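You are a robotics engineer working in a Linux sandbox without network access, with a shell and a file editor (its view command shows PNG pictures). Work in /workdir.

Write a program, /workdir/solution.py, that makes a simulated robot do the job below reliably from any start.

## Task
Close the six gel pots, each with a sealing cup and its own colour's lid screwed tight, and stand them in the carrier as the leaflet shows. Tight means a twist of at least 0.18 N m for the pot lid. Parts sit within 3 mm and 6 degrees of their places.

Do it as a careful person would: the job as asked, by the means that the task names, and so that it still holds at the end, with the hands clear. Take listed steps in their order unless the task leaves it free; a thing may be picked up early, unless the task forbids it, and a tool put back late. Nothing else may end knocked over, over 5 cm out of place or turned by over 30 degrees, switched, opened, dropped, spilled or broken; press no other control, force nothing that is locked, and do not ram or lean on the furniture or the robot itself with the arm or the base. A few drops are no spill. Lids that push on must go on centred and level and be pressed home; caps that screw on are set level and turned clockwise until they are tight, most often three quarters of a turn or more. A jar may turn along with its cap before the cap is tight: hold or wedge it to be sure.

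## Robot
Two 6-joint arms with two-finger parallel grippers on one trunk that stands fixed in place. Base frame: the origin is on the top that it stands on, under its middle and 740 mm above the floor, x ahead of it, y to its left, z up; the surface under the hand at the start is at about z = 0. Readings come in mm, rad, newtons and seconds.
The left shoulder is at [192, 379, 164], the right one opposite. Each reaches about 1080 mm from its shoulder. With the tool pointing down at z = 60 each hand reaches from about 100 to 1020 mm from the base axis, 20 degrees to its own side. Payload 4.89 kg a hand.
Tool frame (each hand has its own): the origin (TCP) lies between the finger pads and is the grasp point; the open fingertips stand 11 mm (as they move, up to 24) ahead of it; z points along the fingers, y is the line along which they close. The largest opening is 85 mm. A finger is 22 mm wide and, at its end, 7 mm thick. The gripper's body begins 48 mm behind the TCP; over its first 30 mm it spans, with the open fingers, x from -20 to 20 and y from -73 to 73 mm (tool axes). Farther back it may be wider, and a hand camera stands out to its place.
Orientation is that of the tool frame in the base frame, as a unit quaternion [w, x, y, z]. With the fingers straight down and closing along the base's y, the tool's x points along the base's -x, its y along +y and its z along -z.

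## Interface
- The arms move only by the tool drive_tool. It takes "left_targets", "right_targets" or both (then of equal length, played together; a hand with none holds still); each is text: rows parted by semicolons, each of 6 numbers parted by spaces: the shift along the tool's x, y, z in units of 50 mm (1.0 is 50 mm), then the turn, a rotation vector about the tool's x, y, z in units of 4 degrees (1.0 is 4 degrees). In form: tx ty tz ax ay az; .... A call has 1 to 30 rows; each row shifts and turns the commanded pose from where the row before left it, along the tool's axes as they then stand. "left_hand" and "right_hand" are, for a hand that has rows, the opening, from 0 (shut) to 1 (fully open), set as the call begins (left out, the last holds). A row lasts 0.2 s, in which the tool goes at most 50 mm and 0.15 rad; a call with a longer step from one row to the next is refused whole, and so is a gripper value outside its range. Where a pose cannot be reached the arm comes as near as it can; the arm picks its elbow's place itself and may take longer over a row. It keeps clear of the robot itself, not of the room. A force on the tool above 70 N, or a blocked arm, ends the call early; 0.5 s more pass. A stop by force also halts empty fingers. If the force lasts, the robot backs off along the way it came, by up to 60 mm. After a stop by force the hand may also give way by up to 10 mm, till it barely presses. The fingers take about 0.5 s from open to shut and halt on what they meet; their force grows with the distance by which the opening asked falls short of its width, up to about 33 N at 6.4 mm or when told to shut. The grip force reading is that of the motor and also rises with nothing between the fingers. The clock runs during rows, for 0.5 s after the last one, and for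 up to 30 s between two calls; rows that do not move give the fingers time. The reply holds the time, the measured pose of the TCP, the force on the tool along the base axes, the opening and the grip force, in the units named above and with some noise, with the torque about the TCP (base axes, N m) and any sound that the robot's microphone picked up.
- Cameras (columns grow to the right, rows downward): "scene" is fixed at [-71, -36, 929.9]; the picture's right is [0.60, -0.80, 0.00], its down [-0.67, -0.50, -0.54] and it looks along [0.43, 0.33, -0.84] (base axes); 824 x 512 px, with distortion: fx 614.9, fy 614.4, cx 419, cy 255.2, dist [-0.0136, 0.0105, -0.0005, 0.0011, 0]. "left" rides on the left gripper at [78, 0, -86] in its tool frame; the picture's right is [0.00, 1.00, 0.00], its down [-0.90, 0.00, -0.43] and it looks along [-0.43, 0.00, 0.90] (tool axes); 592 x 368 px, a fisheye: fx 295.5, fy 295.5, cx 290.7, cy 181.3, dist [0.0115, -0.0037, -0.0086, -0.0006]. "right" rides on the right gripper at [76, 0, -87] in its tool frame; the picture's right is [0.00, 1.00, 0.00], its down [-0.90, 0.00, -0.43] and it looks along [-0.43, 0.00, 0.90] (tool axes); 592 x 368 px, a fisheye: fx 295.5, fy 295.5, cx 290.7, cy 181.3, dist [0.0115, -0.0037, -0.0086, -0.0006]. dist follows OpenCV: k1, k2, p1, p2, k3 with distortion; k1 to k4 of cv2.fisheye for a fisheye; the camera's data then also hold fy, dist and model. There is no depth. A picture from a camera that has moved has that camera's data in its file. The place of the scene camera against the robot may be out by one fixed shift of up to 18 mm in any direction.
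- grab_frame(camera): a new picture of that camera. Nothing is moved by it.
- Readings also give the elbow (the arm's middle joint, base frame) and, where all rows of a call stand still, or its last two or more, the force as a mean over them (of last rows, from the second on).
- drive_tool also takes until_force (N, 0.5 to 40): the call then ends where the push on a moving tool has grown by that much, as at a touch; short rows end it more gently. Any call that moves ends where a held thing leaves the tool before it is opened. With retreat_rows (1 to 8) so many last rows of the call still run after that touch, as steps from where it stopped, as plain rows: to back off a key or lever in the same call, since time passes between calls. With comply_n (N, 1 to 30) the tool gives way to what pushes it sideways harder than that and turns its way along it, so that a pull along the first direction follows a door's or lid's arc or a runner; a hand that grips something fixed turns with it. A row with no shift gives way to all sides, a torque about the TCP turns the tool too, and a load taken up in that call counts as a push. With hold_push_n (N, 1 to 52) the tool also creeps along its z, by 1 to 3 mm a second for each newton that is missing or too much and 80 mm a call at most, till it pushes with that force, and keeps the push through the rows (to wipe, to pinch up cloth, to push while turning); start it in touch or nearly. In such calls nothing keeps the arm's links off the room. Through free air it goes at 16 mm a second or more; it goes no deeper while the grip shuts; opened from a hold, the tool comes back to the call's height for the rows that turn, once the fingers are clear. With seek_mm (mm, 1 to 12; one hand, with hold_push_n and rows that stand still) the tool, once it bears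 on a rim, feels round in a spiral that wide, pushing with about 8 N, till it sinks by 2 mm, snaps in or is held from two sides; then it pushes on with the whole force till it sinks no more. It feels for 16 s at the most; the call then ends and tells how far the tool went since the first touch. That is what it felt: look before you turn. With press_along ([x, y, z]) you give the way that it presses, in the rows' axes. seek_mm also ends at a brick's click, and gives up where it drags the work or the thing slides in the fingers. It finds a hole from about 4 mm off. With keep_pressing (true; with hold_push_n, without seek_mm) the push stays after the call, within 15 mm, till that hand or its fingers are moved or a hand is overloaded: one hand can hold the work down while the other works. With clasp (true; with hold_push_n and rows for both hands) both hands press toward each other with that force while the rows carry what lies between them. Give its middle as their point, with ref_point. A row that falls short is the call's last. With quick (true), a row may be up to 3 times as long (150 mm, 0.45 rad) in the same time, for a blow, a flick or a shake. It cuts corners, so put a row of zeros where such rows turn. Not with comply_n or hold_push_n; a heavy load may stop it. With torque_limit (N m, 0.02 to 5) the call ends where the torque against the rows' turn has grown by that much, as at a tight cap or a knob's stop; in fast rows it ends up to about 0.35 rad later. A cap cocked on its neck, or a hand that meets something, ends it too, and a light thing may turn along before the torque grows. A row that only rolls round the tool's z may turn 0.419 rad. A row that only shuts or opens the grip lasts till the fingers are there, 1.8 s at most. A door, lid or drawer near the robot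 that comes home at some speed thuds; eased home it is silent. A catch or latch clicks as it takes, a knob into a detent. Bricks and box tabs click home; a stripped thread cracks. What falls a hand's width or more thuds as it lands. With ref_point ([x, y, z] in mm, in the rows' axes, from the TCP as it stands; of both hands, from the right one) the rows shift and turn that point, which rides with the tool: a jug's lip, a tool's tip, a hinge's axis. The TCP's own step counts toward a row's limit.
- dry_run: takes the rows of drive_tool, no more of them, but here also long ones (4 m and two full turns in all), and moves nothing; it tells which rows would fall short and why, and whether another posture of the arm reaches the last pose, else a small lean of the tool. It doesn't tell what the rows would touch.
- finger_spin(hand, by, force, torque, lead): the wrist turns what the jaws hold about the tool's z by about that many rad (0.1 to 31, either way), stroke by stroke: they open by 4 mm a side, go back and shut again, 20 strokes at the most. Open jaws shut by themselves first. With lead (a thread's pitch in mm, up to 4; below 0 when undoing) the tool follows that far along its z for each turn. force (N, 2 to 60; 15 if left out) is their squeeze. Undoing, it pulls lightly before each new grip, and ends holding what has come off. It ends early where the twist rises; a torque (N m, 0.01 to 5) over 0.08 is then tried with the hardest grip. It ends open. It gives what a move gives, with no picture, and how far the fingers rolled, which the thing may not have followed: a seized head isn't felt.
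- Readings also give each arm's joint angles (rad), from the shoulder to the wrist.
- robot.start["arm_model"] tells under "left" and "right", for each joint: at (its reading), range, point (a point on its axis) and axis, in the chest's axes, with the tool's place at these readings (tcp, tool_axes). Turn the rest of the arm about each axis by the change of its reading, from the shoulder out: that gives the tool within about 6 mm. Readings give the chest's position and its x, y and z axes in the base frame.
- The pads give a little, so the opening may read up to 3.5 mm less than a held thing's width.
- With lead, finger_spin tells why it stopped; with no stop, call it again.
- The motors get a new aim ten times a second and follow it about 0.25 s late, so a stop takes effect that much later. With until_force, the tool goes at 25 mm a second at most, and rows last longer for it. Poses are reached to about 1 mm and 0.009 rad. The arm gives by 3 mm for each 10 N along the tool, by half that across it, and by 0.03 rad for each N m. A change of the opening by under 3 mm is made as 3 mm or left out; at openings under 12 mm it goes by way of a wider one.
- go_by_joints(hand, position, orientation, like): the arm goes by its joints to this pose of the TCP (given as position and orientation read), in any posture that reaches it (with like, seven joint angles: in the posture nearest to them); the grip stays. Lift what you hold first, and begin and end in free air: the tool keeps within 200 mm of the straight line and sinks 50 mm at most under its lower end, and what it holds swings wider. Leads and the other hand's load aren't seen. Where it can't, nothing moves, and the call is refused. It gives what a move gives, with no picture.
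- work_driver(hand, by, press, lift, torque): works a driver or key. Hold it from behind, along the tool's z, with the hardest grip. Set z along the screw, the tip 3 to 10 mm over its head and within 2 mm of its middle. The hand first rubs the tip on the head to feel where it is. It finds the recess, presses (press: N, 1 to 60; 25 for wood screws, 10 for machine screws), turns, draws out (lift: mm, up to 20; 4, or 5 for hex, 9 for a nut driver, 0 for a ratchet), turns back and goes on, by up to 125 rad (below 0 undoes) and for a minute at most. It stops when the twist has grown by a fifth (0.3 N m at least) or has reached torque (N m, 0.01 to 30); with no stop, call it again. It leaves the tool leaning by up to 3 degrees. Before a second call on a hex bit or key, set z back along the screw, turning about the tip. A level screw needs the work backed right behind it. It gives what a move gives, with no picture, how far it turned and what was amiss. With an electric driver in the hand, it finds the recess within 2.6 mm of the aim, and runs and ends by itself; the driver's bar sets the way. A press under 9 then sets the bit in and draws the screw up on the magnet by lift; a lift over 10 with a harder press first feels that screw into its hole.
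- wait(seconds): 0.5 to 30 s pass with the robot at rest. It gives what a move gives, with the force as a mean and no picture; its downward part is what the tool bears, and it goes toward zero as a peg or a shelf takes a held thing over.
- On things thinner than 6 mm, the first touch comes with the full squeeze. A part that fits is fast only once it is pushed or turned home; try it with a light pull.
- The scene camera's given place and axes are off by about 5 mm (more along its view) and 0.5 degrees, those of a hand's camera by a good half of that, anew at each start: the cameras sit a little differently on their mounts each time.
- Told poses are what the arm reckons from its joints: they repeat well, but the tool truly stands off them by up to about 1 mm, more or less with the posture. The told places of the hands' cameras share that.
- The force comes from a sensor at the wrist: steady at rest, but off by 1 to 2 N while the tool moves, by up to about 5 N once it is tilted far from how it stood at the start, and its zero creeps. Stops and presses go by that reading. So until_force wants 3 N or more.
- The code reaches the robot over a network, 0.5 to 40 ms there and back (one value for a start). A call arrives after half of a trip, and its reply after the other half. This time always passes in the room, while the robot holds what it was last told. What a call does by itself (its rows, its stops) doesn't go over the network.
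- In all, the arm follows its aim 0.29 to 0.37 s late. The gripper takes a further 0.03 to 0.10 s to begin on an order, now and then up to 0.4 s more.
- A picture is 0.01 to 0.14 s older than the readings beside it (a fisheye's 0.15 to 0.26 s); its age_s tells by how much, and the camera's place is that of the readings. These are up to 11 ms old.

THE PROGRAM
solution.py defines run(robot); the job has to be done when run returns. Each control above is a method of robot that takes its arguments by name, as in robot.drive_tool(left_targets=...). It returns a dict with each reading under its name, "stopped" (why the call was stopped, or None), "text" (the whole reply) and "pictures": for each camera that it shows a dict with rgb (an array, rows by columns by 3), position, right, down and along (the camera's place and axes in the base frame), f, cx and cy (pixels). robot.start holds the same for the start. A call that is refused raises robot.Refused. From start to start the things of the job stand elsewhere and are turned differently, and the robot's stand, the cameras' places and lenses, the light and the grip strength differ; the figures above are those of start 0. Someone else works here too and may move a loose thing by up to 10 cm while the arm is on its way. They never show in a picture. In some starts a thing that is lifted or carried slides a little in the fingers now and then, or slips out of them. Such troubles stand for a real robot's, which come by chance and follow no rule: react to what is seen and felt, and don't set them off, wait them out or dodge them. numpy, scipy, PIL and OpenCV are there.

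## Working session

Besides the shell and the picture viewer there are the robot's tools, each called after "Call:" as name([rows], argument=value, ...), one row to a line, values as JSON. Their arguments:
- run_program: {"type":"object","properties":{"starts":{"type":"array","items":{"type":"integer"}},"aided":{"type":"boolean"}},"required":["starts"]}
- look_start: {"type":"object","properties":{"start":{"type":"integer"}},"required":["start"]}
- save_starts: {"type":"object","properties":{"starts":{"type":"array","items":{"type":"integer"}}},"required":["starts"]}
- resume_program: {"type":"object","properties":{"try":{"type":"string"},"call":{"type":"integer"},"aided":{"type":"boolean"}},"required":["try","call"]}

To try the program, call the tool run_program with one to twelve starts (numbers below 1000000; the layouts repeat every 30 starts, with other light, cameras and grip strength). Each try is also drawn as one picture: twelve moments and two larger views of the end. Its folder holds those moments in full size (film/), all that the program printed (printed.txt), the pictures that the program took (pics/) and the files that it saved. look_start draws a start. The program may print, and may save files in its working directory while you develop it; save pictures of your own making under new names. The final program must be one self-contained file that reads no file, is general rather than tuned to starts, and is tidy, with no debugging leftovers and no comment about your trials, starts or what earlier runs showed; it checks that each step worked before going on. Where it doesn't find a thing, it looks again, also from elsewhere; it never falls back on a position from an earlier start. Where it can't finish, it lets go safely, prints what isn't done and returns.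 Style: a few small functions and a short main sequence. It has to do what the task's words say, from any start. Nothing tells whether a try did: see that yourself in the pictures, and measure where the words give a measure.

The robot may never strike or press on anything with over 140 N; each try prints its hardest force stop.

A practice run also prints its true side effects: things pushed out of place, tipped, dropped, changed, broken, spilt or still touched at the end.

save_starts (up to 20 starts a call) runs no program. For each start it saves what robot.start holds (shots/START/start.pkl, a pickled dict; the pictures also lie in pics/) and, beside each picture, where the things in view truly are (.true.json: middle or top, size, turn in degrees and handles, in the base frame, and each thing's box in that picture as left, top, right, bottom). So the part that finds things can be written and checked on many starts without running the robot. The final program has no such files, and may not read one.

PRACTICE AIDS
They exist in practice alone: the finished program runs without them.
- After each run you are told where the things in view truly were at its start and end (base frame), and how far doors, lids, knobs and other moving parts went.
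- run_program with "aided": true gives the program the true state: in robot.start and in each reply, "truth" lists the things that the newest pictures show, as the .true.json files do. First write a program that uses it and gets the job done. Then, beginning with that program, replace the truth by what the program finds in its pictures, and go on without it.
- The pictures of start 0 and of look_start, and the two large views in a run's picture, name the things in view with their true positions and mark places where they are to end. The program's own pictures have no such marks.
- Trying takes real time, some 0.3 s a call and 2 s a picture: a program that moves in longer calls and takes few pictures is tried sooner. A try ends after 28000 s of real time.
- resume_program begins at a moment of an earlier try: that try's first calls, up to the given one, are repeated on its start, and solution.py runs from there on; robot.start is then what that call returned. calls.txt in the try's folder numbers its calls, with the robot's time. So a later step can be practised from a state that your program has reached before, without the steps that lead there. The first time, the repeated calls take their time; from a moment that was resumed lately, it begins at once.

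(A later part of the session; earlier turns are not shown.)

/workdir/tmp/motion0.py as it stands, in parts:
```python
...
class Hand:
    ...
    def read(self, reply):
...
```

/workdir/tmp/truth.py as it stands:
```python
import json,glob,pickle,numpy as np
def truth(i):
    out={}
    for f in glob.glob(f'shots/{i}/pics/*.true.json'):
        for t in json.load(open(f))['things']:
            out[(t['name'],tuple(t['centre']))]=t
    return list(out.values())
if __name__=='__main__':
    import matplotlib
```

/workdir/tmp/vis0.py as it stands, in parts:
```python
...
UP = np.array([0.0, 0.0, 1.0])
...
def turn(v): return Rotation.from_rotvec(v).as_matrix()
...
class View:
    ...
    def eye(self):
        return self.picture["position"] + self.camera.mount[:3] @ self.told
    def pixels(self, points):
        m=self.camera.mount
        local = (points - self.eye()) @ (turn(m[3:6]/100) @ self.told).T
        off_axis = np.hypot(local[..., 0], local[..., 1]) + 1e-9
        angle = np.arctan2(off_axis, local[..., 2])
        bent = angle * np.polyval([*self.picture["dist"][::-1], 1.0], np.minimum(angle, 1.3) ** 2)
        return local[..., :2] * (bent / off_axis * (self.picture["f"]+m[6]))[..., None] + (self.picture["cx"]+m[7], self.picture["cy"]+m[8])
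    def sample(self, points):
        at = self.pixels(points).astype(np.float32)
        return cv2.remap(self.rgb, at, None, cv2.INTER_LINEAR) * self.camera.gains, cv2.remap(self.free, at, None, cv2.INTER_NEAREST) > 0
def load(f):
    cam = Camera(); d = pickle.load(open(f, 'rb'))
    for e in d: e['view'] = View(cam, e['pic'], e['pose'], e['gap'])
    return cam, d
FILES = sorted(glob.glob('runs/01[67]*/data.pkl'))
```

View /workdir/tmp/b.png

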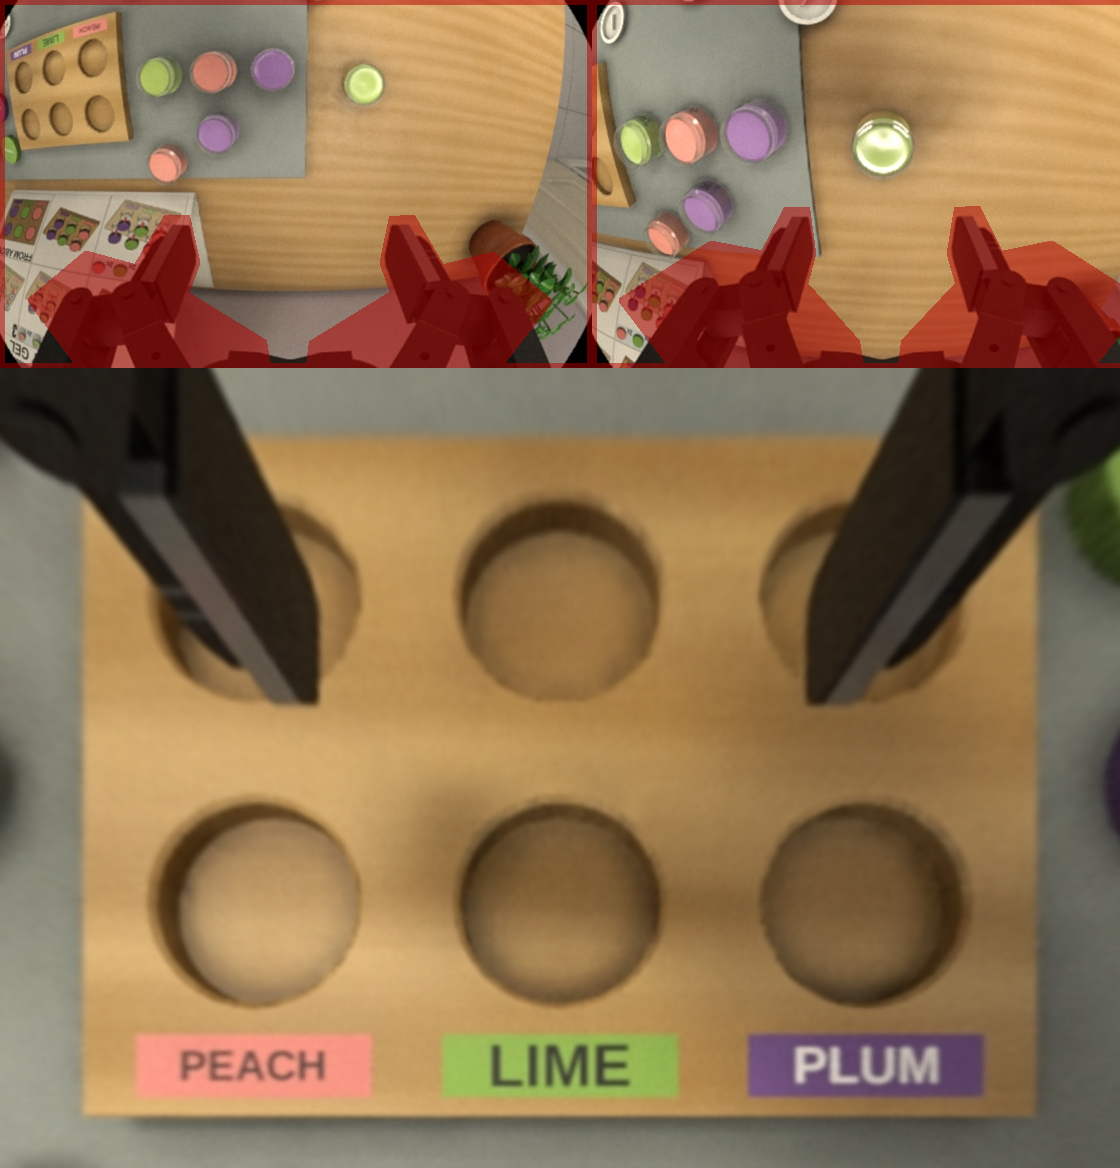

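```bash
cd /workdir; cat >> tmp/vis0.py <<'E'
def frame_of(p): return turn([p[4], p[5], 0.0]) @ turn(p[3] * UP)
def placed(p, local): return p[:3] + local @ frame_of(p).T
def circle(radius, contrast, count=60, z=0., c=(0,0)):
    a = np.linspace(0, 2 * np.pi, count, endpoint=False)
    out = np.c_[np.cos(a), np.sin(a), 0 * a]
    return np.c_[radius * out + (*c, z), out, np.tile(contrast, (count, 1))]
def rectangle(x, y, half_x, half_y, contrast, step=4.):
    rows = []
    for s in (-1, 1):
        rows += [(x + s * half_x, y + t, 0, s, 0, 0, *contrast) for t in np.arange(-half_y + 3, half_y - 2, step)]
        rows += [(x + t, y + s * half_y, 0, 0, s, 0, *contrast) for t in np.arange(-half_x + 3, half_x - 2, step)]
    return np.array(rows)
def find_edges(view, shape, p, reach):
    points, outward = placed(p, shape[:, :3]), shape[:, 3:6] @ frame_of(p).T
    steps = np.arange(-reach - 0.5, reach + 0.6, 0.25)
    rgb, free = view.sample(points[:, None] + outward[:, None] * steps[:, None])
    fall = -4 * gaussian_filter1d((rgb * shape[:, None, 6:]).sum(2), 1.2, axis=1, order=1, mode="nearest")
    peak = (fall[:, 1:-1] > fall[:, :-2]) & (fall[:, 1:-1] >= fall[:, 2:])
    best = 1 + np.argmax(peak * fall[:, 1:-1] * (1 - 0.5 * (steps[1:-1] / steps[-1]) ** 2), axis=1)
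    a, b, c = (fall[np.arange(len(best)), best + i] for i in (-1, 0, 1))
    shift = steps[best] + 0.125 * (a - c) / np.minimum(a - 2 * b + c, -1e-6)
    good = free.all(1) & (b > a) & (b >= c) & (b > 0.02 * rgb.mean((1, 2)))
    edge = points + outward * shift[:, None]
    seen = view.pixels(edge)
    along = view.pixels(edge + np.cross(frame_of(p)[:, 2], outward)) - seen
    normal = along[:, ::-1] * (1, -1) / np.linalg.norm(along, axis=1, keepdims=True)
    return good, seen[good], normal[good], free.all(1)
E
cat > tmp/t2.py <<'E'
import sys; sys.path.insert(0,'tmp')
from vis0 import *
LAB=[(-.6,-.6,1.2),(-1,1,0),(.6,-1.2,.6)]
def carrier(g,holes=True):
    parts=[rectangle(0,0,g[0],g[1],(1,0,-1),6.)]
    base=parts[0].copy()
    for i,c in enumerate(LAB):
        r=rectangle(-72,(i-1)*76,7.7,29.4,c,3.)
        # stretch to current geometry, keeping the point count
        r[:,0]=g[2]+(r[:,0]+72)*g[3]/7.7; r[:,1]=(i-1)*g[4]+(r[:,1]-(i-1)*76)*g[5]/29.4; r[:,2]=g[11]; parts.append(r)
    r=rectangle(0,0,85,119,(1,0,-1),6.); r[:,0]*=g[0]/85; r[:,1]*=g[1]/119; parts[0]=r
    if holes:
      for x in (g[6],g[7]):
        for y in (-1,0,1): parts.append(circle(g[9],(-.5,-.4,-.1),30,g[10],(x,y*g[8])))
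    return np.vstack(parts)
for f in FILES:
    cam,d=load(f); vs=[e['view'] for e in d if e['tag']=='calib']
    p=np.array([369.5,200 if 'start10' in f else 300,24,0,0,0.]); g=np.array([85,119.3,-72.3,7.7,76.3,29.4,-32,43.5,76,25.6,-1.5,0.])
    for reach in (6,4,2.5,1.5,1.2):
        H=reach<3
        sh=carrier(g,H); obs=[find_edges(v,sh,p,reach) for v in vs]
        def res(x):
            q=p.copy(); q[[0,1,3]]=x[:3]; cam.mount[:6]=x[3:9]; P=placed(q,carrier(x[9:],H)[:,:3])
            return np.concatenate([((v.pixels(P[o[0]])-o[1])*o[2]).sum(1) for v,o in zip(vs,obs)]+[(x[9:]-g)*(0.1 if H else 30)])
        r=least_squares(res,np.r_[p[[0,1,3]],cam.mount[:6],g],loss='cauchy',f_scale=reach*.3,x_scale='jac'); e=res(r.x); p[[0,1,3]]=r.x[:3]; g=r.x[9:]
    print(f[5:16],'p',p[:2],round(np.degrees(p[3]),2),'mount',cam.mount[:6],'med',round(np.median(abs(e)),2),len(e),'\n     g',g)
E
python tmp/t2.py
```

```text
016_start10 p [368.54 200.25] -0.01 mount [-0.82  1.31 -0.35 -0.13  0.21  0.19] med 0.24 1758 
     g [ 87.14 122.38 -74.02   8.08  78.1   30.13 -31.82  46.08  78.09  26.32  -1.92   0.8 ]
016_start21 p [367.33 299.96] -0.18 mount [ 2.25 -0.19  4.68 -0.29  0.6  -0.24] med 0.19 1718 
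     g [ 86.99 122.09 -73.94   8.05  78.09  30.14 -32.1   45.77  77.96  26.22  -1.83   0.61]
016_start5/ p [368.44 298.91] -0.43 mount [ 1.94  0.72 -0.05  0.27  0.23 -1.42] med 0.18 1767 
     g [ 87.01 122.14 -73.96   8.06  77.97  30.07 -32.06  45.99  78.25  26.3   -2.29   0.72]
016_start9/ p [367.42 300.33] 0.04 mount [ 0.96  1.87  2.02  0.13  0.28 -0.43] med 0.17 1738 
     g [ 86.52 121.36 -73.51   8.02  77.48  29.86 -31.88  45.69  77.78  26.14  -2.22   0.79]
017_start14 p [369.37 300.79] -0.35 mount [ 2.99 -0.3  -4.71 -0.19  0.39 -0.61] med 0.2 1788 
     g [ 87.2  122.26 -74.08   8.08  78.12  30.12 -32.24  45.96  78.25  26.31  -2.04   0.64]
017_start16 p [369.87 300.18] -0.5 mount [-0.31  4.67  6.4   0.02  0.47 -0.57] med 0.19 1693 
     g [ 87.06 122.   -73.99   8.07  77.94  30.05 -32.08  45.83  77.98  26.21  -1.83   0.67]
017_start23 p [369.88 301.44] 0.12 mount [-0.82  1.   -0.77 -0.01 -0.39  0.47] med 0.21 1749 
     g [ 87.23 122.19 -74.12   8.08  77.92  30.06 -32.18  45.78  77.95  26.18  -1.53   0.8 ]
017_start24 p [368.83 300.87] 0.17 mount [ 2.46  1.74  1.18  0.24  0.03 -0.39] med 0.21 1738 
     g [ 86.54 121.49 -73.56   8.03  77.71  29.99 -31.8   45.68  77.74  26.29  -2.37   0.67]
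017_start26 p [369.96 299.72] -0.1 mount [-0.14 -3.61 -1.9  -0.01  0.53 -0.12] med 0.2 1797 
     g [ 86.71 121.7  -73.71   8.03  77.7   29.94 -31.96  45.69  77.8   26.08  -1.89   0.67]
017_start3/ p [369.35 300.49] -0.08 mount [ 0.52  1.38 -3.53 -0.19  0.12 -0.19] med 0.21 1797 
     g [ 87.11 122.22 -74.04   8.09  78.12  30.12 -32.03  46.12  78.36  26.46  -2.61   0.64]
```

```bash
cd /workdir; python - <<'E'
import sys; sys.path.insert(0,'tmp')
from truth import truth
import pickle,glob
s={}
for i in range(40):
    for t in truth(i):
        if not any(k in t['name'] for k in ('gel pot','pot lid','sealing')): s.setdefault((t['name'],tuple(t['centre']),tuple(t.get('size',()))),[]).append(i)
for k,v in sorted(s.items()): print(k,len(v))
E
```

```text
(no output)
```

```bash
cd /workdir; grep -l carrier -r runs/*/printed.txt shots/*/pics/*.true.json start0 2>/dev/null | head; grep -h -i carrier runs/*/printed.txt | head -5; python - <<'E'
import pickle,glob
s={}
for f in glob.glob('runs/*/data.pkl'):
    for e in pickle.load(open(f,'rb')):
        for t in e['truth']:
            if not any(k in t['name'] for k in ('gel pot','pot lid','sealing')): s[t['name'],tuple(t['centre'])]=t
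for t in s.values(): print({k:v for k,v in t.items() if k!='box'})
E
```

```text
runs/005_start0/printed.txt
carrier left t 112.3 p [374.8 261.8  47.9] e [ 0.   -0.23 -0.23] gap 0.0 gf 22.5 F [ 0.7 -0.2  1.1] T [0.06, 0.1, 0.0] stop None
carrier left t 118.7 p [337.6 300.2  38.2] e [ 0.34  0.11 -0.11] gap 0.0 gf 23.7 F [1.1 0.6 0.2] T [-0.08, 0.15, 0.02] stop None
```

```bash
cd /workdir; for r in 009 010; do echo == $r; cut -c1-230 runs/${r}_start0/printed.txt | head -42; done
```

```text
== 009
open left t 97.1 p [339.2 301.3  69. ] e [   0.77   -0.25 -160.3 ] gap 62.3 gf 0.1 F [ 0.9 -0.1 -0.2] T [0.01, 0.13, -0.01] stop None
back left t 106.2 p [338.7 301.   69.8] e [ -0.08  -0.14 149.62] gap 62.3 gf 0.0 F [0.7 0.1 0.9] T [-0.01, 0.1, -0.01] stop None
closed left t 108.1 p [338.6 301.   70. ] e [ -0.08  -0.14 149.62] gap 52.4 gf 32.8 F [0.7 1.4 0.7] T [-0.17, 0.1, -0.01] stop None
       cup [339.0, 301.0, 47.0] yaw -6 tilt 0 ; pot [339.0, 301.0, 32.0] yaw -118 tilt 0 ; lid [339.0, 301.0, 50.0] yaw 109 tilt 0
turn 10 left t 109.5 p [338.9 301.1  69.7] e [ -0.16  -0.2  129.84] gap 52.4 gf 33.1 F [-1.9  0.7  9.3] T [-0.11, 0.11, 0.02] stop None
       cup [339.0, 301.0, 47.0] yaw -7 tilt 0 ; pot [339.0, 301.0, 32.0] yaw -118 tilt 0 ; lid [339.0, 301.0, 50.0] yaw 89 tilt 0
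turn 10 left t 111.0 p [339.2 301.2  69.6] e [  0.04  -0.25 109.95] gap 52.4 gf 32.5 F [-1.8  0.1  9. ] T [0.0, 0.11, 0.01] stop None
       cup [340.0, 301.0, 47.0] yaw -7 tilt 0 ; pot [339.0, 301.0, 32.0] yaw -118 tilt 0 ; lid [339.0, 301.0, 50.0] yaw 70 tilt 0
turn 10 left t 112.5 p [339.6 301.2  69.4] e [ 0.   -0.16 89.84] gap 52.4 gf 33.2 F [-2.8  0.5 12.1] T [0.04, 0.03, 0.02] stop None
       cup [340.0, 301.0, 47.0] yaw -7 tilt 0 ; pot [339.0, 301.0, 32.0] yaw -119 tilt 0 ; lid [339.0, 301.0, 50.0] yaw 49 tilt 0
turn 10 left t 114.0 p [339.5 301.1  69.3] e [-0.16 -0.03 69.89] gap 52.4 gf 32.6 F [2.1 0.1 8.1] T [-0.02, -0.03, 0.02] stop None
       cup [339.0, 300.0, 47.0] yaw -8 tilt 0 ; pot [339.0, 301.0, 32.0] yaw -119 tilt 0 ; lid [339.0, 301.0, 49.0] yaw 30 tilt 0
turn 10 left t 115.4 p [339.5 301.   69.1] e [-0.3  -0.11 49.69] gap 52.4 gf 32.4 F [ 0.2 -0.4 11.3] T [-0.04, 0.04, -0.01] stop None
       cup [339.0, 300.0, 47.0] yaw -8 tilt 0 ; pot [339.0, 301.0, 32.0] yaw -119 tilt 0 ; lid [339.0, 301.0, 49.0] yaw 9 tilt 0
turn 10 left t 116.9 p [339.6 300.9  68.9] e [-0.06 -0.22 29.66] gap 52.4 gf 32.6 F [2.3 0.  8. ] T [-0.19, 0.07, 0.01] stop None
       cup [339.0, 300.0, 47.0] yaw -8 tilt 0 ; pot [339.0, 301.0, 32.0] yaw -119 tilt 0 ; lid [339.0, 301.0, 49.0] yaw -11 tilt 0
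turn 10 left t 118.3 p [339.7 300.9  68.6] e [-0.11  0.01  9.87] gap 52.4 gf 32.8 F [-0.1 -1.2 11.9] T [-0.21, 0.16, 0.0] stop None
       cup [339.0, 301.0, 47.0] yaw -8 tilt 0 ; pot [339.0, 301.0, 32.0] yaw -120 tilt 0 ; lid [339.0, 301.0, 49.0] yaw -31 tilt 0
turn 10 left t 119.8 p [339.5 300.7  68.5] e [  0.02  -0.23 -10.1 ] gap 52.4 gf 33.0 F [ 2.8 -0.1  8.4] T [-0.15, 0.2, 0.01] stop None
       cup [339.0, 301.0, 47.0] yaw -9 tilt 0 ; pot [339.0, 301.0, 32.0] yaw -120 tilt 0 ; lid [339.0, 301.0, 49.0] yaw -50 tilt 0
turn 25 left t 121.3 p [339.6 300.7  68.2] e [ -0.22  -0.06 -30.27] gap 52.4 gf 32.5 F [-2.2 -0.5 23.8] T [-0.05, 0.2, 0.03] stop None
       cup [339.0, 301.0, 47.0] yaw -9 tilt 0 ; pot [339.0, 301.0, 32.0] yaw -120 tilt 0 ; lid [339.0, 301.0, 48.0] yaw -71 tilt 0
turn 25 left t 122.8 p [339.7 300.6  67.7] e [ -0.31  -0.15 -50.57] gap 52.4 gf 32.9 F [-4.5 -2.8 27.3] T [-0.04, 0.3, 0.02] stop None
       cup [340.0, 301.0, 47.0] yaw -9 tilt 0 ; pot [339.0, 301.0, 32.0] yaw -120 tilt 0 ; lid [339.0, 301.0, 48.0] yaw -91 tilt 0
turn 25 left t 124.2 p [339.7 300.5  67.6] e [ -0.22  -0.29 -70.21] gap 52.4 gf 32.7 F [-3.6 -2.1 24. ] T [-0.1, 0.34, 0.03] stop None
       cup [340.0, 301.0, 47.0] yaw -9 tilt 0 ; pot [339.0, 301.0, 32.0] yaw -120 tilt 0 ; lid [339.0, 301.0, 48.0] yaw -111 tilt 0
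turn 45 left t 125.7 p [339.8 300.6  57.8] e [  0.08  -0.08 -90.08] gap 52.4 gf 32.7 F [-3.5 -0.4 34.3] T [0.0, 0.29, 0.03] stop None
       cup [340.0, 301.0, 47.0] yaw -9 tilt 0 ; pot [339.0, 301.0, 32.0] yaw -120 tilt 0 ; lid [339.0, 301.0, 48.0] yaw -131 tilt 0
turn 45 left t 127.2 p [339.8 301.   45. ] e [   0.07    0.09 -110.2 ] gap 51.7 gf 30.9 F [-1.7  0.8 25.4] T [-0.04, 0.18, 0.05] stop None
       cup [340.0, 301.0, 47.0] yaw -9 tilt 0 ; pot [339.0, 301.0, 32.0] yaw -120 tilt 0 ; lid [339.0, 301.0, 48.0] yaw -155 tilt 0
turn 45 left t 128.2 p [339.5 300.7  45.1] e [  -0.06   -0.1  -116.91] gap 51.7 gf 29.8 F [1.  0.2 2.4] T [-0.09, 0.07, -0.02] stop stopped in row 3 (left hand): the force on the tool passed its limit at 70 N (the readings are fro
       cup [340.0, 300.0, 47.0] yaw -11 tilt 0 ; pot [339.0, 301.0, 32.0] yaw -122 tilt 0 ; lid [339.0, 301.0, 48.0] yaw -162 tilt 0
    | stops so far: 1, the hardest at 70 N / stopped in row 3 (left hand): the force on the tool passed its limit at 70 N (the readings are from after the stop); the commanded pose is now the measured one
== 010
open left t 126.5 p [339.7 300.4  68. ] e [ -0.19  -0.13 -70.21] gap 62.3 gf 0.0 F [ 1.1 -0.2  0.3] T [0.03, 0.18, 0.0] stop None
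back left t 133.4 p [338.1 300.9  68.5] e [ -0.25   0.05 149.84] gap 62.3 gf 0.1 F [0.2 0.4 0.4] T [-0.06, 0.02, -0.02] stop None
closed left t 134.9 p [338.  300.9  68.8] e [ -0.14   0.08 149.84] gap 51.7 gf 32.9 F [0.2 0.6 0.2] T [-0.09, 0.06, -0.01] stop None
       pot [339.0, 300.0, 32.0] yaw -120 tilt 0 ; lid [339.0, 300.0, 48.0] yaw -111 tilt 0
turn 10 left t 136.4 p [338.7 300.9  68.4] e [ -0.05   0.1  129.95] gap 51.7 gf 32.9 F [-1.7  1.   9.5] T [-0.08, 0.09, 0.0] stop None
       pot [339.0, 300.0, 32.0] yaw -121 tilt 0 ; lid [339.0, 300.0, 48.0] yaw -130 tilt 0
turn 10 left t 137.8 p [339.  300.9  68.2] e [ -0.16   0.03 109.95] gap 51.7 gf 32.7 F [-0.4  2.2 12.2] T [-0.02, 0.21, 0.02] stop None
       pot [339.0, 300.0, 32.0] yaw -122 tilt 0 ; lid [339.0, 300.0, 48.0] yaw -150 tilt 0
turn 10 left t 139.3 p [339.1 300.9  68.1] e [-0.41  0.08 90.  ] gap 51.7 gf 32.8 F [2.3 0.  8.8] T [-0.11, 0.21, 0.0] stop None
       pot [339.0, 300.0, 32.0] yaw -122 tilt 0 ; lid [339.0, 300.0, 48.0] yaw -170 tilt 0
turn 10 left t 140.8 p [339.3 300.4  68.2] e [-0.16 -0.03 70.05] gap 51.7 gf 32.5 F [ 1.3 -1.1 11.1] T [-0.05, 0.11, 0.08] stop None
       pot [339.0, 299.0, 32.0] yaw -125 tilt 0 ; lid [339.0, 299.0, 48.0] yaw 170 tilt 0
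turn 10 left t 142.2 p [339.  300.7  68.2] e [-0.1   0.05 49.9 ] gap 51.7 gf 32.8 F [-0.5  0.6  9.3] T [0.0, 0.21, 0.04] stop None
       pot [338.0, 300.0, 32.0] yaw -143 tilt 0 ; lid [338.0, 300.0, 48.0] yaw 150 tilt 0
turn 10 left t 143.7 p [339.  300.9  68.2] e [-0.14 -0.08 29.91] gap 51.7 gf 32.6 F [-0.8  1.7 11.6] T [0.09, 0.11, 0.03] stop None
       pot [338.0, 300.0, 32.0] yaw -163 tilt 0 ; lid [338.0, 300.0, 48.0] yaw 130 tilt 0
turn 10 left t 145.2 p [339.1 301.   68. ] e [-0.14 -0.33  9.76] gap 51.7 gf 32.9 F [ 0.  -1.5  8.8] T [0.04, 0.19, 0.03] stop None
       pot [337.0, 301.0, 32.0] yaw 177 tilt 0 ; lid [338.0, 301.0, 48.0] yaw 109 tilt 0
turn 10 left t 146.7 p [339.3 300.9  68. ] e [ -0.07  -0.47 -10.1 ] gap 51.7 gf 32.2 F [ 2.  -0.1 10.7] T [0.04, 0.14, 0.03] stop None
       pot [338.0, 301.0, 32.0] yaw 157 tilt 0 ; lid [338.0, 301.0, 48.0] yaw 90 tilt 0
turn 10 left t 148.1 p [339.4 300.6  68. ] e [ -0.05  -0.25 -30.13] gap 51.7 gf 33.1 F [ 0.7 -0.8  8.9] T [-0.2, 0.13, 0.05] stop None
       pot [338.0, 301.0, 32.0] yaw 137 tilt 0 ; lid [338.0, 301.0, 48.0] yaw 70 tilt 0
turn 10 left t 149.6 p [339.4 300.5  67.9] e [ -0.11  -0.3  -50.05] gap 51.7 gf 32.9 F [-1.1 -3.1 11.9] T [0.02, 0.16, 0.11] stop None
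       pot [338.0, 301.0, 32.0] yaw 117 tilt 0 ; lid [338.0, 301.0, 48.0] yaw 50 tilt 0
turn 10 left t 151.0 p [338.8 300.2  67.9] e [ -0.15  -0.39 -70.21] gap 51.7 gf 32.6 F [-0.5 -2.6  9.5] T [-0.04, 0.11, 0.08] stop None
       pot [338.0, 302.0, 32.0] yaw 97 tilt 0 ; lid [338.0, 302.0, 48.0] yaw 30 tilt 0
turn 10 left t 152.5 p [338.3 300.2  67.8] e [  0.    -0.32 -90.  ] gap 51.7 gf 32.7 F [-0.6 -1.6  9.4] T [0.05, 0.17, 0.05] stop None
       pot [338.0, 302.0, 32.0] yaw 78 tilt 0 ; lid [338.0, 302.0, 48.0] yaw 10 tilt 0
turn 10 left t 154.0 p [338.5 300.2  67.8] e [  -0.07   -0.09 -110.2 ] gap 51.7 gf 32.6 F [-1.5  0.8  9.9] T [-0.01, 0.25, 0.06] stop None
       pot [338.0, 302.0, 32.0] yaw 57 tilt 0 ; lid [338.0, 302.0, 48.0] yaw -10 tilt 0
turn 10 left t 155.4 p [338.3 300.6  67.8] e [  -0.1    -0.21 -130.1 ] gap 51.7 gf 32.2 F [-1.9 -1.8  9.6] T [0.0, 0.16, 0.06] stop None
       pot [339.0, 302.0, 32.0] yaw 38 tilt 0 ; lid [339.0, 302.0, 48.0] yaw -30 tilt 0
turn 10 left t 156.9 p [338.6 300.6  67.8] e [  -0.14   -0.08 -150.2 ] gap 51.7 gf 32.8 F [-1.5 -0.3  9.7] T [0.01, 0.19, 0.05] stop None
       pot [339.0, 301.0, 32.0] yaw 18 tilt 0 ; lid [339.0, 301.0, 48.0] yaw -50 tilt 0
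[]
```

```bash
cd /workdir; for r in 008 015; do echo == $r; cut -c1-210 runs/${r}_start0/printed.txt | head -36; done
```

```text
== 008
seek left t 83.5 p [338.9 301.3  70.5] e [-0.92 -0.23 -0.23] gap 52.4 gf 32.2 F [1.1 0.4 1.8] T [-0.12, 0.16, -0.02] stop stopped in row 3 (left hand): it sank and bears again, or is held from two sides; the co
    | left joints allow a turn about the tool's z of: [2.967, -3.142] / the left tool went since the first touch: [0.6, 0.5, -5.8] / stopped in row 3 (left hand): it sank and bears again, or is held from two si
   truth sealing cup [339.0, 301.0, 47.0] yaw -4.0 tilt 1 [43.0, 52.0] {}
   truth lime gel pot [339.0, 301.0, 32.0] yaw -115.0 tilt 1 [14.0, 51.0] {}
   truth pot lid [339.0, 301.0, 52.0] yaw -91.0 tilt 1 [45.0, 59.0] {}
turn left t 85.0 p [339.1 301.2  70.1] e [ -0.75  -0.37 -20.03] gap 52.4 gf 33.4 F [-2.5 -1.4  9.3] T [0.13, 0.08, 0.01] stop None
    | left joints allow a turn about the tool's z of: [2.618, -3.491]
turn left t 86.4 p [339. 301.  70.] e [ -0.53  -0.56 -40.38] gap 52.4 gf 33.3 F [-1.2  0.1  8.9] T [-0.05, 0.2, 0.0] stop None
    | left joints allow a turn about the tool's z of: [2.269, -3.84]
   truth sealing cup [339.0, 301.0, 47.0] yaw -5.0 tilt 0 [43.0, 52.0] {}
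   truth lime gel pot [339.0, 301.0, 32.0] yaw -116.0 tilt 1 [14.0, 50.0] {}
   truth pot lid [339.0, 301.0, 51.0] yaw -131.0 tilt 1 [44.0, 58.0] {}
turn left t 87.9 p [339.  301.   69.7] e [ -0.21  -0.78 -60.1 ] gap 52.4 gf 32.8 F [-2.  -0.3  9.2] T [0.0, 0.08, 0.01] stop None
    | left joints allow a turn about the tool's z of: [1.92, -4.189]
turn left t 89.4 p [339.  301.1  69.5] e [ -0.01  -1.06 -80.34] gap 52.4 gf 33.2 F [-2.   0.   9.6] T [-0.07, 0.09, 0.03] stop None
    | left joints allow a turn about the tool's z of: [1.571, -4.538]
   truth sealing cup [339.0, 301.0, 47.0] yaw -5.0 tilt 0 [43.0, 51.0] {}
   truth lime gel pot [339.0, 301.0, 32.0] yaw -117.0 tilt 0 [14.0, 50.0] {}
   truth pot lid [339.0, 301.0, 51.0] yaw -171.0 tilt 0 [44.0, 57.0] {}
turn left t 90.8 p [339.  301.1  69.3] e [  0.26  -1.12 -99.98] gap 52.4 gf 33.0 F [-1.8 -0.1 10. ] T [0.07, 0.24, 0.02] stop None
    | left joints allow a turn about the tool's z of: [1.222, -4.887]
turn left t 92.3 p [339.2 301.1  69.1] e [   0.41   -0.9  -120.26] gap 52.4 gf 32.7 F [-1.4 -0.1  9.7] T [-0.03, 0.25, 0.01] stop None
    | left joints allow a turn about the tool's z of: [0.873, -5.236]
   truth sealing cup [339.0, 301.0, 47.0] yaw -6.0 tilt 0 [43.0, 51.0] {}
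   truth lime gel pot [339.0, 301.0, 32.0] yaw -117.0 tilt 0 [14.0, 50.0] {}
   truth pot lid [339.0, 301.0, 50.0] yaw 149.0 tilt 0 [44.0, 57.0] {}
turn left t 93.8 p [339.1 301.1  69.1] e [   0.57   -0.45 -140.12] gap 52.4 gf 32.7 F [-1.5 -0.3 10.3] T [0.11, 0.31, 0.02] stop None
    | left joints allow a turn about the tool's z of: [0.524, -5.585]
turn left t 95.2 p [339.2 301.2  69. ] e [   0.64   -0.34 -160.19] gap 52.4 gf 32.6 F [-1.2 -1.7  8.5] T [0.18, 0.26, 0.03] stop None
    | left joints allow a turn about the tool's z of: [0.175, -5.934]
   truth sealing cup [339.0, 301.0, 47.0] yaw -6.0 tilt 0 [43.0, 52.0] {}
   truth lime gel pot [339.0, 301.0, 32.0] yaw -118.0 tilt 0 [14.0, 50.0] {}
   truth pot lid [339.0, 301.0, 50.0] yaw 109.0 tilt 1 [43.0, 57.0] {}
== 015
zero -0.1 0.0 0.2 | -0.1 0.0 0.1 | -0.1 0.0 0.1 | -0.1 0.0 0.2 | -0.1 0.0 0.1 | -0.1 0.0 0.1
0.1y 0.0 -0.1 0.0 | 0.0 -0.2 0.0 | -0.1 -0.3 0.0 | 0.0 -0.4 0.0 | 0.0 -0.5 0.1 | 0.0 -0.6 0.0
0.3y 0.0 0.7 -0.2 | 0.0 0.4 -0.2 | 0.0 0.1 -0.2 | -0.5 0.8 -0.1 | 0.6 0.9 0.0 | 0.5 0.5 -0.1
0.6y -0.8 0.3 0.1 | -0.7 -0.3 0.1 | -0.7 0.5 -0.2 | -0.7 -0.1 -0.2 | -0.4 0.6 -0.2 | -0.4 0.0 -0.2
0.3z 0.0 0.0 0.3 | 0.0 0.0 0.6 | 0.0 0.0 0.9 | 0.1 0.1 0.1 | 0.1 0.1 0.5 | 0.1 0.1 0.8
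1z -0.2 0.1 -0.1 | -0.2 -0.1 -0.1 | 0.0 0.1 0.1 | -0.1 0.1 -0.2 | -0.3 0.0 -0.2 | -0.1 0.0 -0.4
3z 0.1 0.0 0.1 | 0.1 0.1 -0.2 | 0.0 -0.1 -0.2 | 0.3 -0.2 0.0 | 0.0 0.0 -0.4 | 0.1 0.0 0.2
1z uf 0.0 0.1 -0.1 | -0.2 0.0 -0.2 | 0.0 -0.1 -0.1 | -0.1 0.0 -0.3 | -0.2 -0.3 -0.4 | -0.1 -0.2 -0.2
4z uf -0.2 -0.2 -0.1 | -0.3 0.0 -0.1 | 0.0 0.0 -0.1 | 0.0 0.0 0.4 | 0.2 -0.1 0.1 | -0.2 0.0 0.2
0.3y uf -0.5 0.3 -0.1 | -0.5 0.0 0.0 | -0.5 -0.3 -0.1 | 0.3 0.2 -0.2 | 0.2 -0.1 -0.2 | -0.3 0.3 -0.1
-10z 0.5 0.3 -0.1 | 0.1 0.0 0.0 | 0.1 0.1 0.0 | 0.0 0.1 0.1 | 0.2 0.0 0.3 | 0.1 0.1 0.2
grip ['[374.4 307.7 154. ]', '[374.4 307.7 154. ]', '[374.4 307.7 154. ]', '[374.4 307.7 154. ]']
```

```bash
cd /workdir; mkdir -p src; cat > src/a_head.py <<'E'
"""Stand six gel pots in their carrier, press a sealing cup into each and screw its lid tight.

The left arm does the work, guided by its hand camera. Lengths are in mm and angles in rad.
A pose is (x, y, z, yaw, lean about x, lean about y) in the base frame; a part's pose is that of its foot.
"""
from dataclasses import dataclass

import cv2
import numpy as np
from scipy.ndimage import gaussian_filter1d, maximum_filter
from scipy.optimize import least_squares
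from scipy.spatial.transform import Rotation


@dataclass(frozen=True)
class Kind:
    name: str
    radius: float
    height: float
    face_radius: float  # of the disc that the camera sees from above
    face_height: float
    tip_height: float  # of the fingertips over the foot, when gripped
    squeeze: float  # the opening asked for the grip


POT = Kind("pot", 25.0, 36.0, 21.0, 27.0, 14.0, 0.0)
CUP = Kind("cup", 23.0, 8.0, 23.0, 8.0, 4.0, 42.5)
LID = Kind("lid", 26.0, 13.0, 26.0, 13.0, 3.0, 0.0)

# Hue range in degrees, and the weights of red, green and blue that set the colour off from mat and wood.
HUES = {"lime": (60, 130), "plum": (245, 315), "peach": (-25, 14)}
TINTS = {"lime": (-0.65, 1.15, -0.5), "plum": (0.0, -1.0, 1.0), "peach": (1.0, -1.8, 0.8)}
WOOD_HUES = (18, 52)

MAT_TOP, CARRIER_TOP, HOLE_FLOOR = 8.0, 24.0, 14.0
CARRIER_HALF, LABEL_HALF, LABEL_X, HOLE_XS, PITCH = (87.0, 122.0), (8.0, 30.0), -74.0, (46.0, -32.0), 78.0

UP = np.array([0.0, 0.0, 1.0])
FINGERS_DOWN = np.diag([-1.0, 1.0, -1.0])
STILL = np.zeros(6)


class Unfinished(Exception):
    """A step can't be done."""


# ---------------------------------------------------------------- geometry

def turn(vector):
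    return Rotation.from_rotvec(vector).as_matrix()


def wrap(angle):
    return (angle + np.pi) % (2 * np.pi) - np.pi


def pose(point, yaw=0.0, lean=(0.0, 0.0)):
    return np.array([*point, yaw, *lean], float)


def frame_of(p):
    return turn([p[4], p[5], 0.0]) @ turn(p[3] * UP)


def tool_axes(p):
    return frame_of(p) @ FINGERS_DOWN


def placed(p, local):
    return p[:3] + np.asarray(local) @ frame_of(p).T


def shifted(p, shift):
    """The pose moved along its own axes."""
    return np.r_[placed(p, shift), p[3:]]


def lean_to(normal):
    axis = np.cross(UP, normal)
    size = np.linalg.norm(axis)
    return axis[:2] * np.arctan2(size, normal[2]) / max(size, 1e-9)


def tilt_of(p):
    return np.hypot(p[4], p[5])


def apart(a, b):
    return np.hypot(a[0] - b[0], a[1] - b[1])


def tip_length(gap):
    """How far the fingertips stand ahead of the TCP at this opening."""
    return np.interp(gap, [0, 15, 30, 46, 50, 60, 70, 85], [24.2, 24.6, 23.8, 22.0, 21.2, 19.3, 16.5, 11.1])


E
cat > src/b_vision.py <<'E'
# ---------------------------------------------------------------- vision

class Camera:
    """What all pictures share: the error of the camera's mount and its colour cast."""

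    def __init__(self):
        self.mount = np.zeros(6)
        self.gains = np.ones(3, np.float32)


class View:
    """One picture of the hand camera."""

    def __init__(self, camera, picture, hand_pose, gap):
        self.camera, self.picture = camera, picture
        self.rgb = cv2.GaussianBlur(picture["rgb"].astype(np.float32), (0, 0), 0.6)
        self.told_axes = np.array([picture[name] for name in ("right", "down", "along")], float)
        self.free = self.clear_of_fingers(hand_pose, gap)

    def clear_of_fingers(self, hand_pose, gap):
        free = np.pad(np.ones(np.subtract(self.rgb.shape[:2], 6), np.float32), 3)
        tip, half = tip_length(gap), gap / 2
        pad = [(x, y, z) for x in (-13, 13) for y in (half - 1.5, half + 11) for z in (tip + 2, tip - 50)]
        links = [(x, y, z) for x in (-20, 20) for y, z in ((half + 2, tip - 40), (half + 22, tip - 38), (half, -60), (75, -60))]
        for corners in (pad, links):
            for side in (-1, 1):
                outline = self.pixels(hand_pose[:3] + np.multiply(corners, (1, side, 1)) @ tool_axes(hand_pose).T)
                cv2.fillConvexPoly(free, cv2.convexHull(outline.astype(np.int32)), 0.0)
        return free

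    def eye(self):
        return self.picture["position"] + self.camera.mount[:3] @ self.told_axes

    def pixels(self, points):
        local = (points - self.eye()) @ (turn(self.camera.mount[3:]) @ self.told_axes).T
        off_axis = np.hypot(local[..., 0], local[..., 1]) + 1e-9
        angle = np.arctan2(off_axis, local[..., 2])
        bent = angle * np.polyval([*self.picture["dist"][::-1], 1.0], np.minimum(angle, 1.3) ** 2)
        return local[..., :2] * (self.picture["f"] * bent / off_axis)[..., None] + (self.picture["cx"], self.picture["cy"])

    def sample(self, points):
        """The colours at a table of points, and which of them are in sight."""
        at = self.pixels(points).astype(np.float32)
        rgb = cv2.remap(self.rgb, at, None, cv2.INTER_LINEAR)
        return rgb * self.camera.gains, (cv2.remap(self.free, at, None, cv2.INTER_NEAREST) > 0) & (rgb.max(-1) > 8)


# An outline is a table of edge points: place, outward direction, and the colour weights that fall off outward.

def circle(radius, height, contrast, count=60):
    angles = np.linspace(0, 2 * np.pi, count, endpoint=False)
    outward = np.c_[np.cos(angles), np.sin(angles), np.zeros(count)]
    return np.c_[radius * outward + height * UP, outward, np.tile(contrast, (count, 1))]


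def rectangle(centre, half, contrast, step):
    rows = []
    for outward in np.array([(1, 0, 0), (0, 1, 0), (-1, 0, 0), (0, -1, 0)]):
        along = np.cross(UP, outward)
        depth, width = np.abs(outward[:2]) @ half, np.abs(along[:2]) @ half - 3
        for offset in np.linspace(-width, width, int(2 * width / step) + 1):
            rows.append([*(centre + depth * outward + offset * along), *outward, *contrast])
    return np.array(rows)


def face_outline(kind, colour):
    if kind is CUP:
        return np.vstack([circle(kind.face_radius, kind.face_height, (0.0, 0.3, 0.7)),
                          circle(18.7, kind.face_height, (-0.3, -0.4, -0.3))])
    return circle(kind.face_radius, kind.face_height, np.add(TINTS[colour], 0.2 if kind is POT else 0.0))


def carrier_outline(colours):
    labels = [rectangle((LABEL_X, PITCH * (i - 1), 0.7), LABEL_HALF, TINTS[colour], 3) for i, colour in enumerate(colours)]
    return np.vstack([rectangle((0, 0, 0), CARRIER_HALF, (0.7, 0.0, -0.7), 5), *labels])


def slide_onto(views, outline, start, reach, heights=(0.0,)):
    """The shift of the start pose at which the outline has the most contrast."""
    steps = np.linspace(-reach, reach, 2 * int(reach / 1.5) + 1)
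    shifts = np.array([(x, y, z) for x in steps for y in steps for z in heights])
    points, outward = placed(start, outline[:, :3]) + shifts[:, None], outline[:, 3:6] @ frame_of(start).T
    score = np.zeros(len(shifts))
    for view in views:
        (inner, free_in), (outer, free_out) = view.sample(points - 1.3 * outward), view.sample(points + 1.3 * outward)
        fall = ((inner - outer) * outline[:, 6:]).sum(2) / (inner.mean(2) + outer.mean(2) + 10)
        score += (np.clip(fall, -0.05, 0.15) * (free_in & free_out)).sum(1)
    return np.r_[start[:3] + shifts[score.argmax()], start[3:]]


def find_edges(view, outline, p, reach):
    """Search across the outline for its edges: which points have one, its pixel and normal, and how many are in sight."""
    points, outward = placed(p, outline[:, :3]), outline[:, 3:6] @ frame_of(p).T
    steps = np.arange(-reach - 0.5, reach + 0.6, 0.25)
    rgb, free = view.sample(points[:, None] + outward[:, None] * steps[:, None])
    fall = -4 * gaussian_filter1d((rgb * outline[:, None, 6:]).sum(2), 1.2, axis=1, order=1, mode="nearest")
    peaks = (fall[:, 1:-1] > fall[:, :-2]) & (fall[:, 1:-1] >= fall[:, 2:])
    best = 1 + np.argmax(peaks * fall[:, 1:-1] * (1 - 0.5 * (steps[1:-1] / steps[-1]) ** 2), axis=1)
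    before, peak, after = (fall[np.arange(len(best)), best + i] for i in (-1, 0, 1))
    found = free.all(1) & (peak > before) & (peak >= after) & (peak > 0.025 * rgb.mean((1, 2)))
    offset = steps[best] + 0.125 * (before - after) / np.minimum(before - 2 * peak + after, -1e-6)
    edge = (points + outward * offset[:, None])[found]
    seen = view.pixels(edge)
    along = view.pixels(edge + np.cross(frame_of(p)[:, 2], outward[found])) - seen
    return found, seen, along[:, ::-1] * (1, -1) / np.linalg.norm(along, axis=1, keepdims=True), free.all(1).sum()


def fit(views, outline, start, spread, reaches=(3.0, 2.0, 1.25), mount_spread=STILL):
    """Lay the outline on its edges in all views; the spreads tell how far pose and camera mount may give.

    Returns the pose and the share of the outline in sight that lies on an edge.
    """
    camera = views[0].camera
    first, spreads = np.r_[start, camera.mount], np.r_[spread, mount_spread]
    basis = np.diag(spreads)[spreads > 0]
    amounts = np.zeros(len(basis))

    def misses(trial):
        p, camera.mount = np.split(first + trial @ basis, 2)
        points = placed(p, outline[:, :3])
        return np.concatenate([((view.pixels(points[found]) - seen) * normal).sum(1)
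                               for view, (found, seen, normal, _) in zip(views, edges)])

    for reach in reaches:
        edges = [find_edges(view, outline, start + amounts @ basis[:, :6], reach) for view in views]
        amounts = least_squares(lambda trial: np.r_[misses(trial), trial], amounts, loss="soft_l1", f_scale=0.25 * reach,
                                ftol=1e-4).x
    in_sight = max(sum(edge[3] for edge in edges), 0.4 * len(outline))
    return start + amounts @ basis[:, :6], np.sum(np.abs(misses(amounts)) < 0.9) / in_sight


E
cat > tmp/common.py <<'E'
import pickle,glob,sys,time
import numpy as np
np.set_printoptions(precision=2, suppress=True, linewidth=170)
exec(''.join(open(f).read() for f in sorted(glob.glob('src/[a-c]_*.py'))))
FILES = sorted(glob.glob('runs/01[67]*/data.pkl'))
def load(f):
    cam = Camera(); d = pickle.load(open(f, 'rb'))
    for e in d: e['view'] = View(cam, e['pic'], e['pose'], e['gap'])
    return cam, d
def kind_of(t): return POT if 'gel' in t['name'] else CUP if 'cup' in t['name'] else LID
E
cat > tmp/t3.py <<'E'
exec(open('tmp/common.py').read())
import dataclasses
for f in FILES:
    cam,d=load(f); vs=[e['view'] for e in d if e['tag']=='calib']
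    p=np.array([369.5,200 if 'start10' in f else 300,24,0,0,0.])
    g=np.median(np.concatenate([v.sample(placed(p,np.array([[(x,y,-16) for x in np.arange(-100,100,5.)] for y in (-130,130)])))[0].reshape(-1,3) for v in vs[:1]]),0)
    cam.gains=(g.mean()/g).astype(np.float32)
    ol=carrier_outline(['plum','lime','peach'])
    p,s=fit(vs,ol,p,[20,20,0,.2,0,0],(8,5,3,2,1.25),[4,4,6,.01,.01,.01])
    print(f[5:16],p[:4],round(s,2),cam.mount[:3],cam.mount[3:]*100,g)
    cl=[e for e in d if e['tag'][0]=='close']
    for i in range(0,9,3):
        t=cl[i]['tag'][1]; k=kind_of(t)
        if k is not POT: continue
        col=t['name'].split()[0]; views=[e['view'] for e in cl[i:i+3]]
        st=pose(np.array(t['centre'])-UP*18); out=[]
        for r in (20,21,22):
            o=face_outline(dataclasses.replace(POT,face_radius=r),col); o[:,6:]+=.2
            q=slide_onto(views,o,st,8,(-4,0,4)); q,s=fit(views,o,q,[10,10,10,0,.3,.3],(3,3,2,1.25)); out.append('r%d %s %2.0f s%.2f'%(r,placed(q,UP*18)-t['centre'],np.degrees(tilt_of(q)),s))
        print('    ',col,t['tilt'],' | '.join(out))
E
python tmp/t3.py
```

```text
016_start10 [368.59 200.3   24.    -0.  ] 0.89 [-0.49  1.43 -0.  ] [-0.26  0.36  0.17] [134.13 129.42 116.27]
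     lime 0 r20 [-2.13  0.6   4.99]  6 s0.64 | r21 [-1.09  0.57  2.37] 10 s0.78 | r22 [-2.57  0.5   1.11]  6 s0.54
     peach 16 r20 [-3.26 -0.78  2.21]  4 s0.36 | r21 [-4.62  0.42  3.39]  8 s0.43 | r22 [-3.4   0.33  0.48] 11 s0.62
     plum 0 r20 [-1.88  0.85  4.32]  7 s0.67 | r21 [-1.72  0.81  3.05] 11 s0.78 | r22 [-2.19  0.76  0.11]  6 s0.68
016_start21 [367.41 300.03  24.    -0.  ] 0.96 [ 2.06 -0.21  4.91] [-0.3   0.49 -0.16] [168.74 143.31  98.13]
     lime 11 r20 [-3.16  0.52  5.42] 14 s0.52 | r21 [-3.8  -0.39  4.98] 14 s0.26 | r22 [-3.31 -0.53  1.34] 10 s0.40
     plum 13 r20 [-2.91  0.33  4.56] 19 s0.73 | r21 [-3.2  -0.36  2.62] 10 s0.47 | r22 [-2.75 -0.85 -0.14] 12 s0.62
     peach 0 r20 [-2.9  -0.35  4.8 ]  7 s0.87 | r21 [-2.39  0.09  3.16] 11 s0.78 | r22 [-4.18 -0.    2.18]  5 s0.50
016_start5/ [368.47 298.96  24.    -0.01] 0.99 [1.84 0.69 0.06] [ 0.26  0.15 -1.3 ] [153.69 139.66 127.46]
     plum 0 r20 [-3.08 -1.48  6.57]  8 s0.78 | r21 [-2.72 -1.56  5.22] 12 s0.79 | r22 [-3.07 -1.59  1.86]  5 s0.67
     lime 12 r20 [-4.03 -2.3   3.72]  2 s0.42 | r21 [-5.52 -1.31  4.87]  4 s0.51 | r22 [-4.49 -1.38  2.25]  8 s0.64
016_start9/ [367.47 300.33  24.    -0.  ] 1.0 [1.09 1.62 1.12] [ 0.29  0.38 -0.59] [152.11 141.27 110.33]
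     lime 0 r20 [-2.58  0.28  4.39]  6 s0.64 | r21 [-1.93  0.42  2.56] 10 s0.69 | r22 [-3.6   0.29  1.39]  7 s0.47
     peach 13 r20 [-4.89 -0.95  3.95]  3 s0.38 | r21 [-6.32  0.15  5.  ]  6 s0.44 | r22 [-5.19  0.12  2.19]  9 s0.61
017_start14 [369.42 300.89  24.    -0.  ] 1.0 [ 2.87 -0.26 -4.31] [-0.2   0.32 -0.5 ] [128.14 119.67 100.34]
     lime 0 r20 [-1.34  0.85  5.44]  8 s0.69 | r21 [-0.85  0.68  3.92] 11 s0.74 | r22 [-2.96  0.81  3.14]  4 s0.67
     plum 14 r20 [-3.45 -0.15  4.68]  2 s0.38 | r21 [-4.38  0.76  5.13]  7 s0.47 | r22 [-3.28  0.75  2.37] 10 s0.62
017_start16 [370.   300.26  24.    -0.01] 0.93 [-0.4   4.54  6.87] [ 0.08  0.37 -0.36] [155.81 120.36  87.81]
     lime 0 r20 [-1.06 -0.64  6.34]  8 s0.74 | r21 [-0.97 -0.61  5.02] 12 s0.72 | r22 [-1.66 -0.68  2.62]  4 s0.66
     plum 0 r20 [-0.79 -0.62  4.62]  8 s0.76 | r21 [-0.03 -0.36  2.6 ] 12 s0.69 | r22 [-1.67 -0.59  1.24]  5 s0.59
017_start23 [369.89 301.45  24.     0.  ] 1.0 [-0.59  1.05 -0.35] [-0.06 -0.27  0.37] [128.23 127.29 104.69]
     plum 0 r20 [-0.61  1.36  5.91]  7 s0.73 | r21 [-0.05  1.27  4.17] 11 s0.79 | r22 [-1.73  1.35  3.  ]  4 s0.49
     lime 0 r20 [-0.83  1.9   5.16]  7 s0.79 | r21 [-0.04  1.95  3.11] 11 s0.78 | r22 [-2.16  1.75  2.55]  4 s0.53
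     peach 0 r20 [-1.04  1.61  6.32]  7 s0.73 | r21 [-0.77  1.59  5.04] 11 s0.73 | r22 [-2.23  1.54  3.43]  4 s0.59
017_start24 [368.89 300.97  24.     0.  ] 0.99 [2.42 1.44 0.4 ] [ 0.43  0.01 -0.41] [157.01 136.74 101.5 ]
     lime 0 r20 [-2.51  0.19  7.11]  8 s0.62 | r21 [-2.09  0.08  5.77] 12 s0.67 | r22 [-1.78  0.15  1.39]  5 s0.66
     plum 0 r20 [-1.81  0.78  5.15]  8 s0.77 | r21 [-1.4   0.95  3.57] 11 s0.76 | r22 [-1.17  0.89 -0.59]  7 s0.73
017_start26 [369.99 299.81  24.    -0.  ] 0.99 [-0.01 -3.78 -2.41] [ 0.07  0.58 -0.13] [138.93 132.39 115.36]
     plum 13 r20 [-0.85  0.    4.64] 18 s0.90 | r21 [-1.38 -0.92  2.92]  6 s0.51 | r22 [-0.81 -1.34  0.24] 10 s0.62
     lime 0 r20 [-1.64 -0.33  7.28]  9 s0.67 | r21 [-1.   -0.07  5.54] 12 s0.68 | r22 [-3.17 -0.28  4.55]  3 s0.62
     peach 0 r20 [-0.83 -0.    5.51]  7 s0.70 | r21 [0.08 0.01 3.36] 10 s0.79 | r22 [-2.47 -0.09  3.33]  5 s0.56
017_start3/ [369.38 300.48  24.    -0.  ] 0.99 [ 1.02  1.44 -3.26] [-0.23  0.36 -0.35] [124.09 117.    94.31]
     lime 0 r20 [-1.56 -0.51  6.56]  8 s0.53 | r21 [-2.74  0.2   7.73] 13 s0.56 | r22 [-0.62  0.07  0.  ]  7 s0.64
     plum 0 r20 [-1.39 -0.11  5.31]  8 s0.77 | r21 [-0.56  0.1   2.97] 11 s0.82 | r22 [-1.28 -0.06  0.42]  6 s0.72
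```

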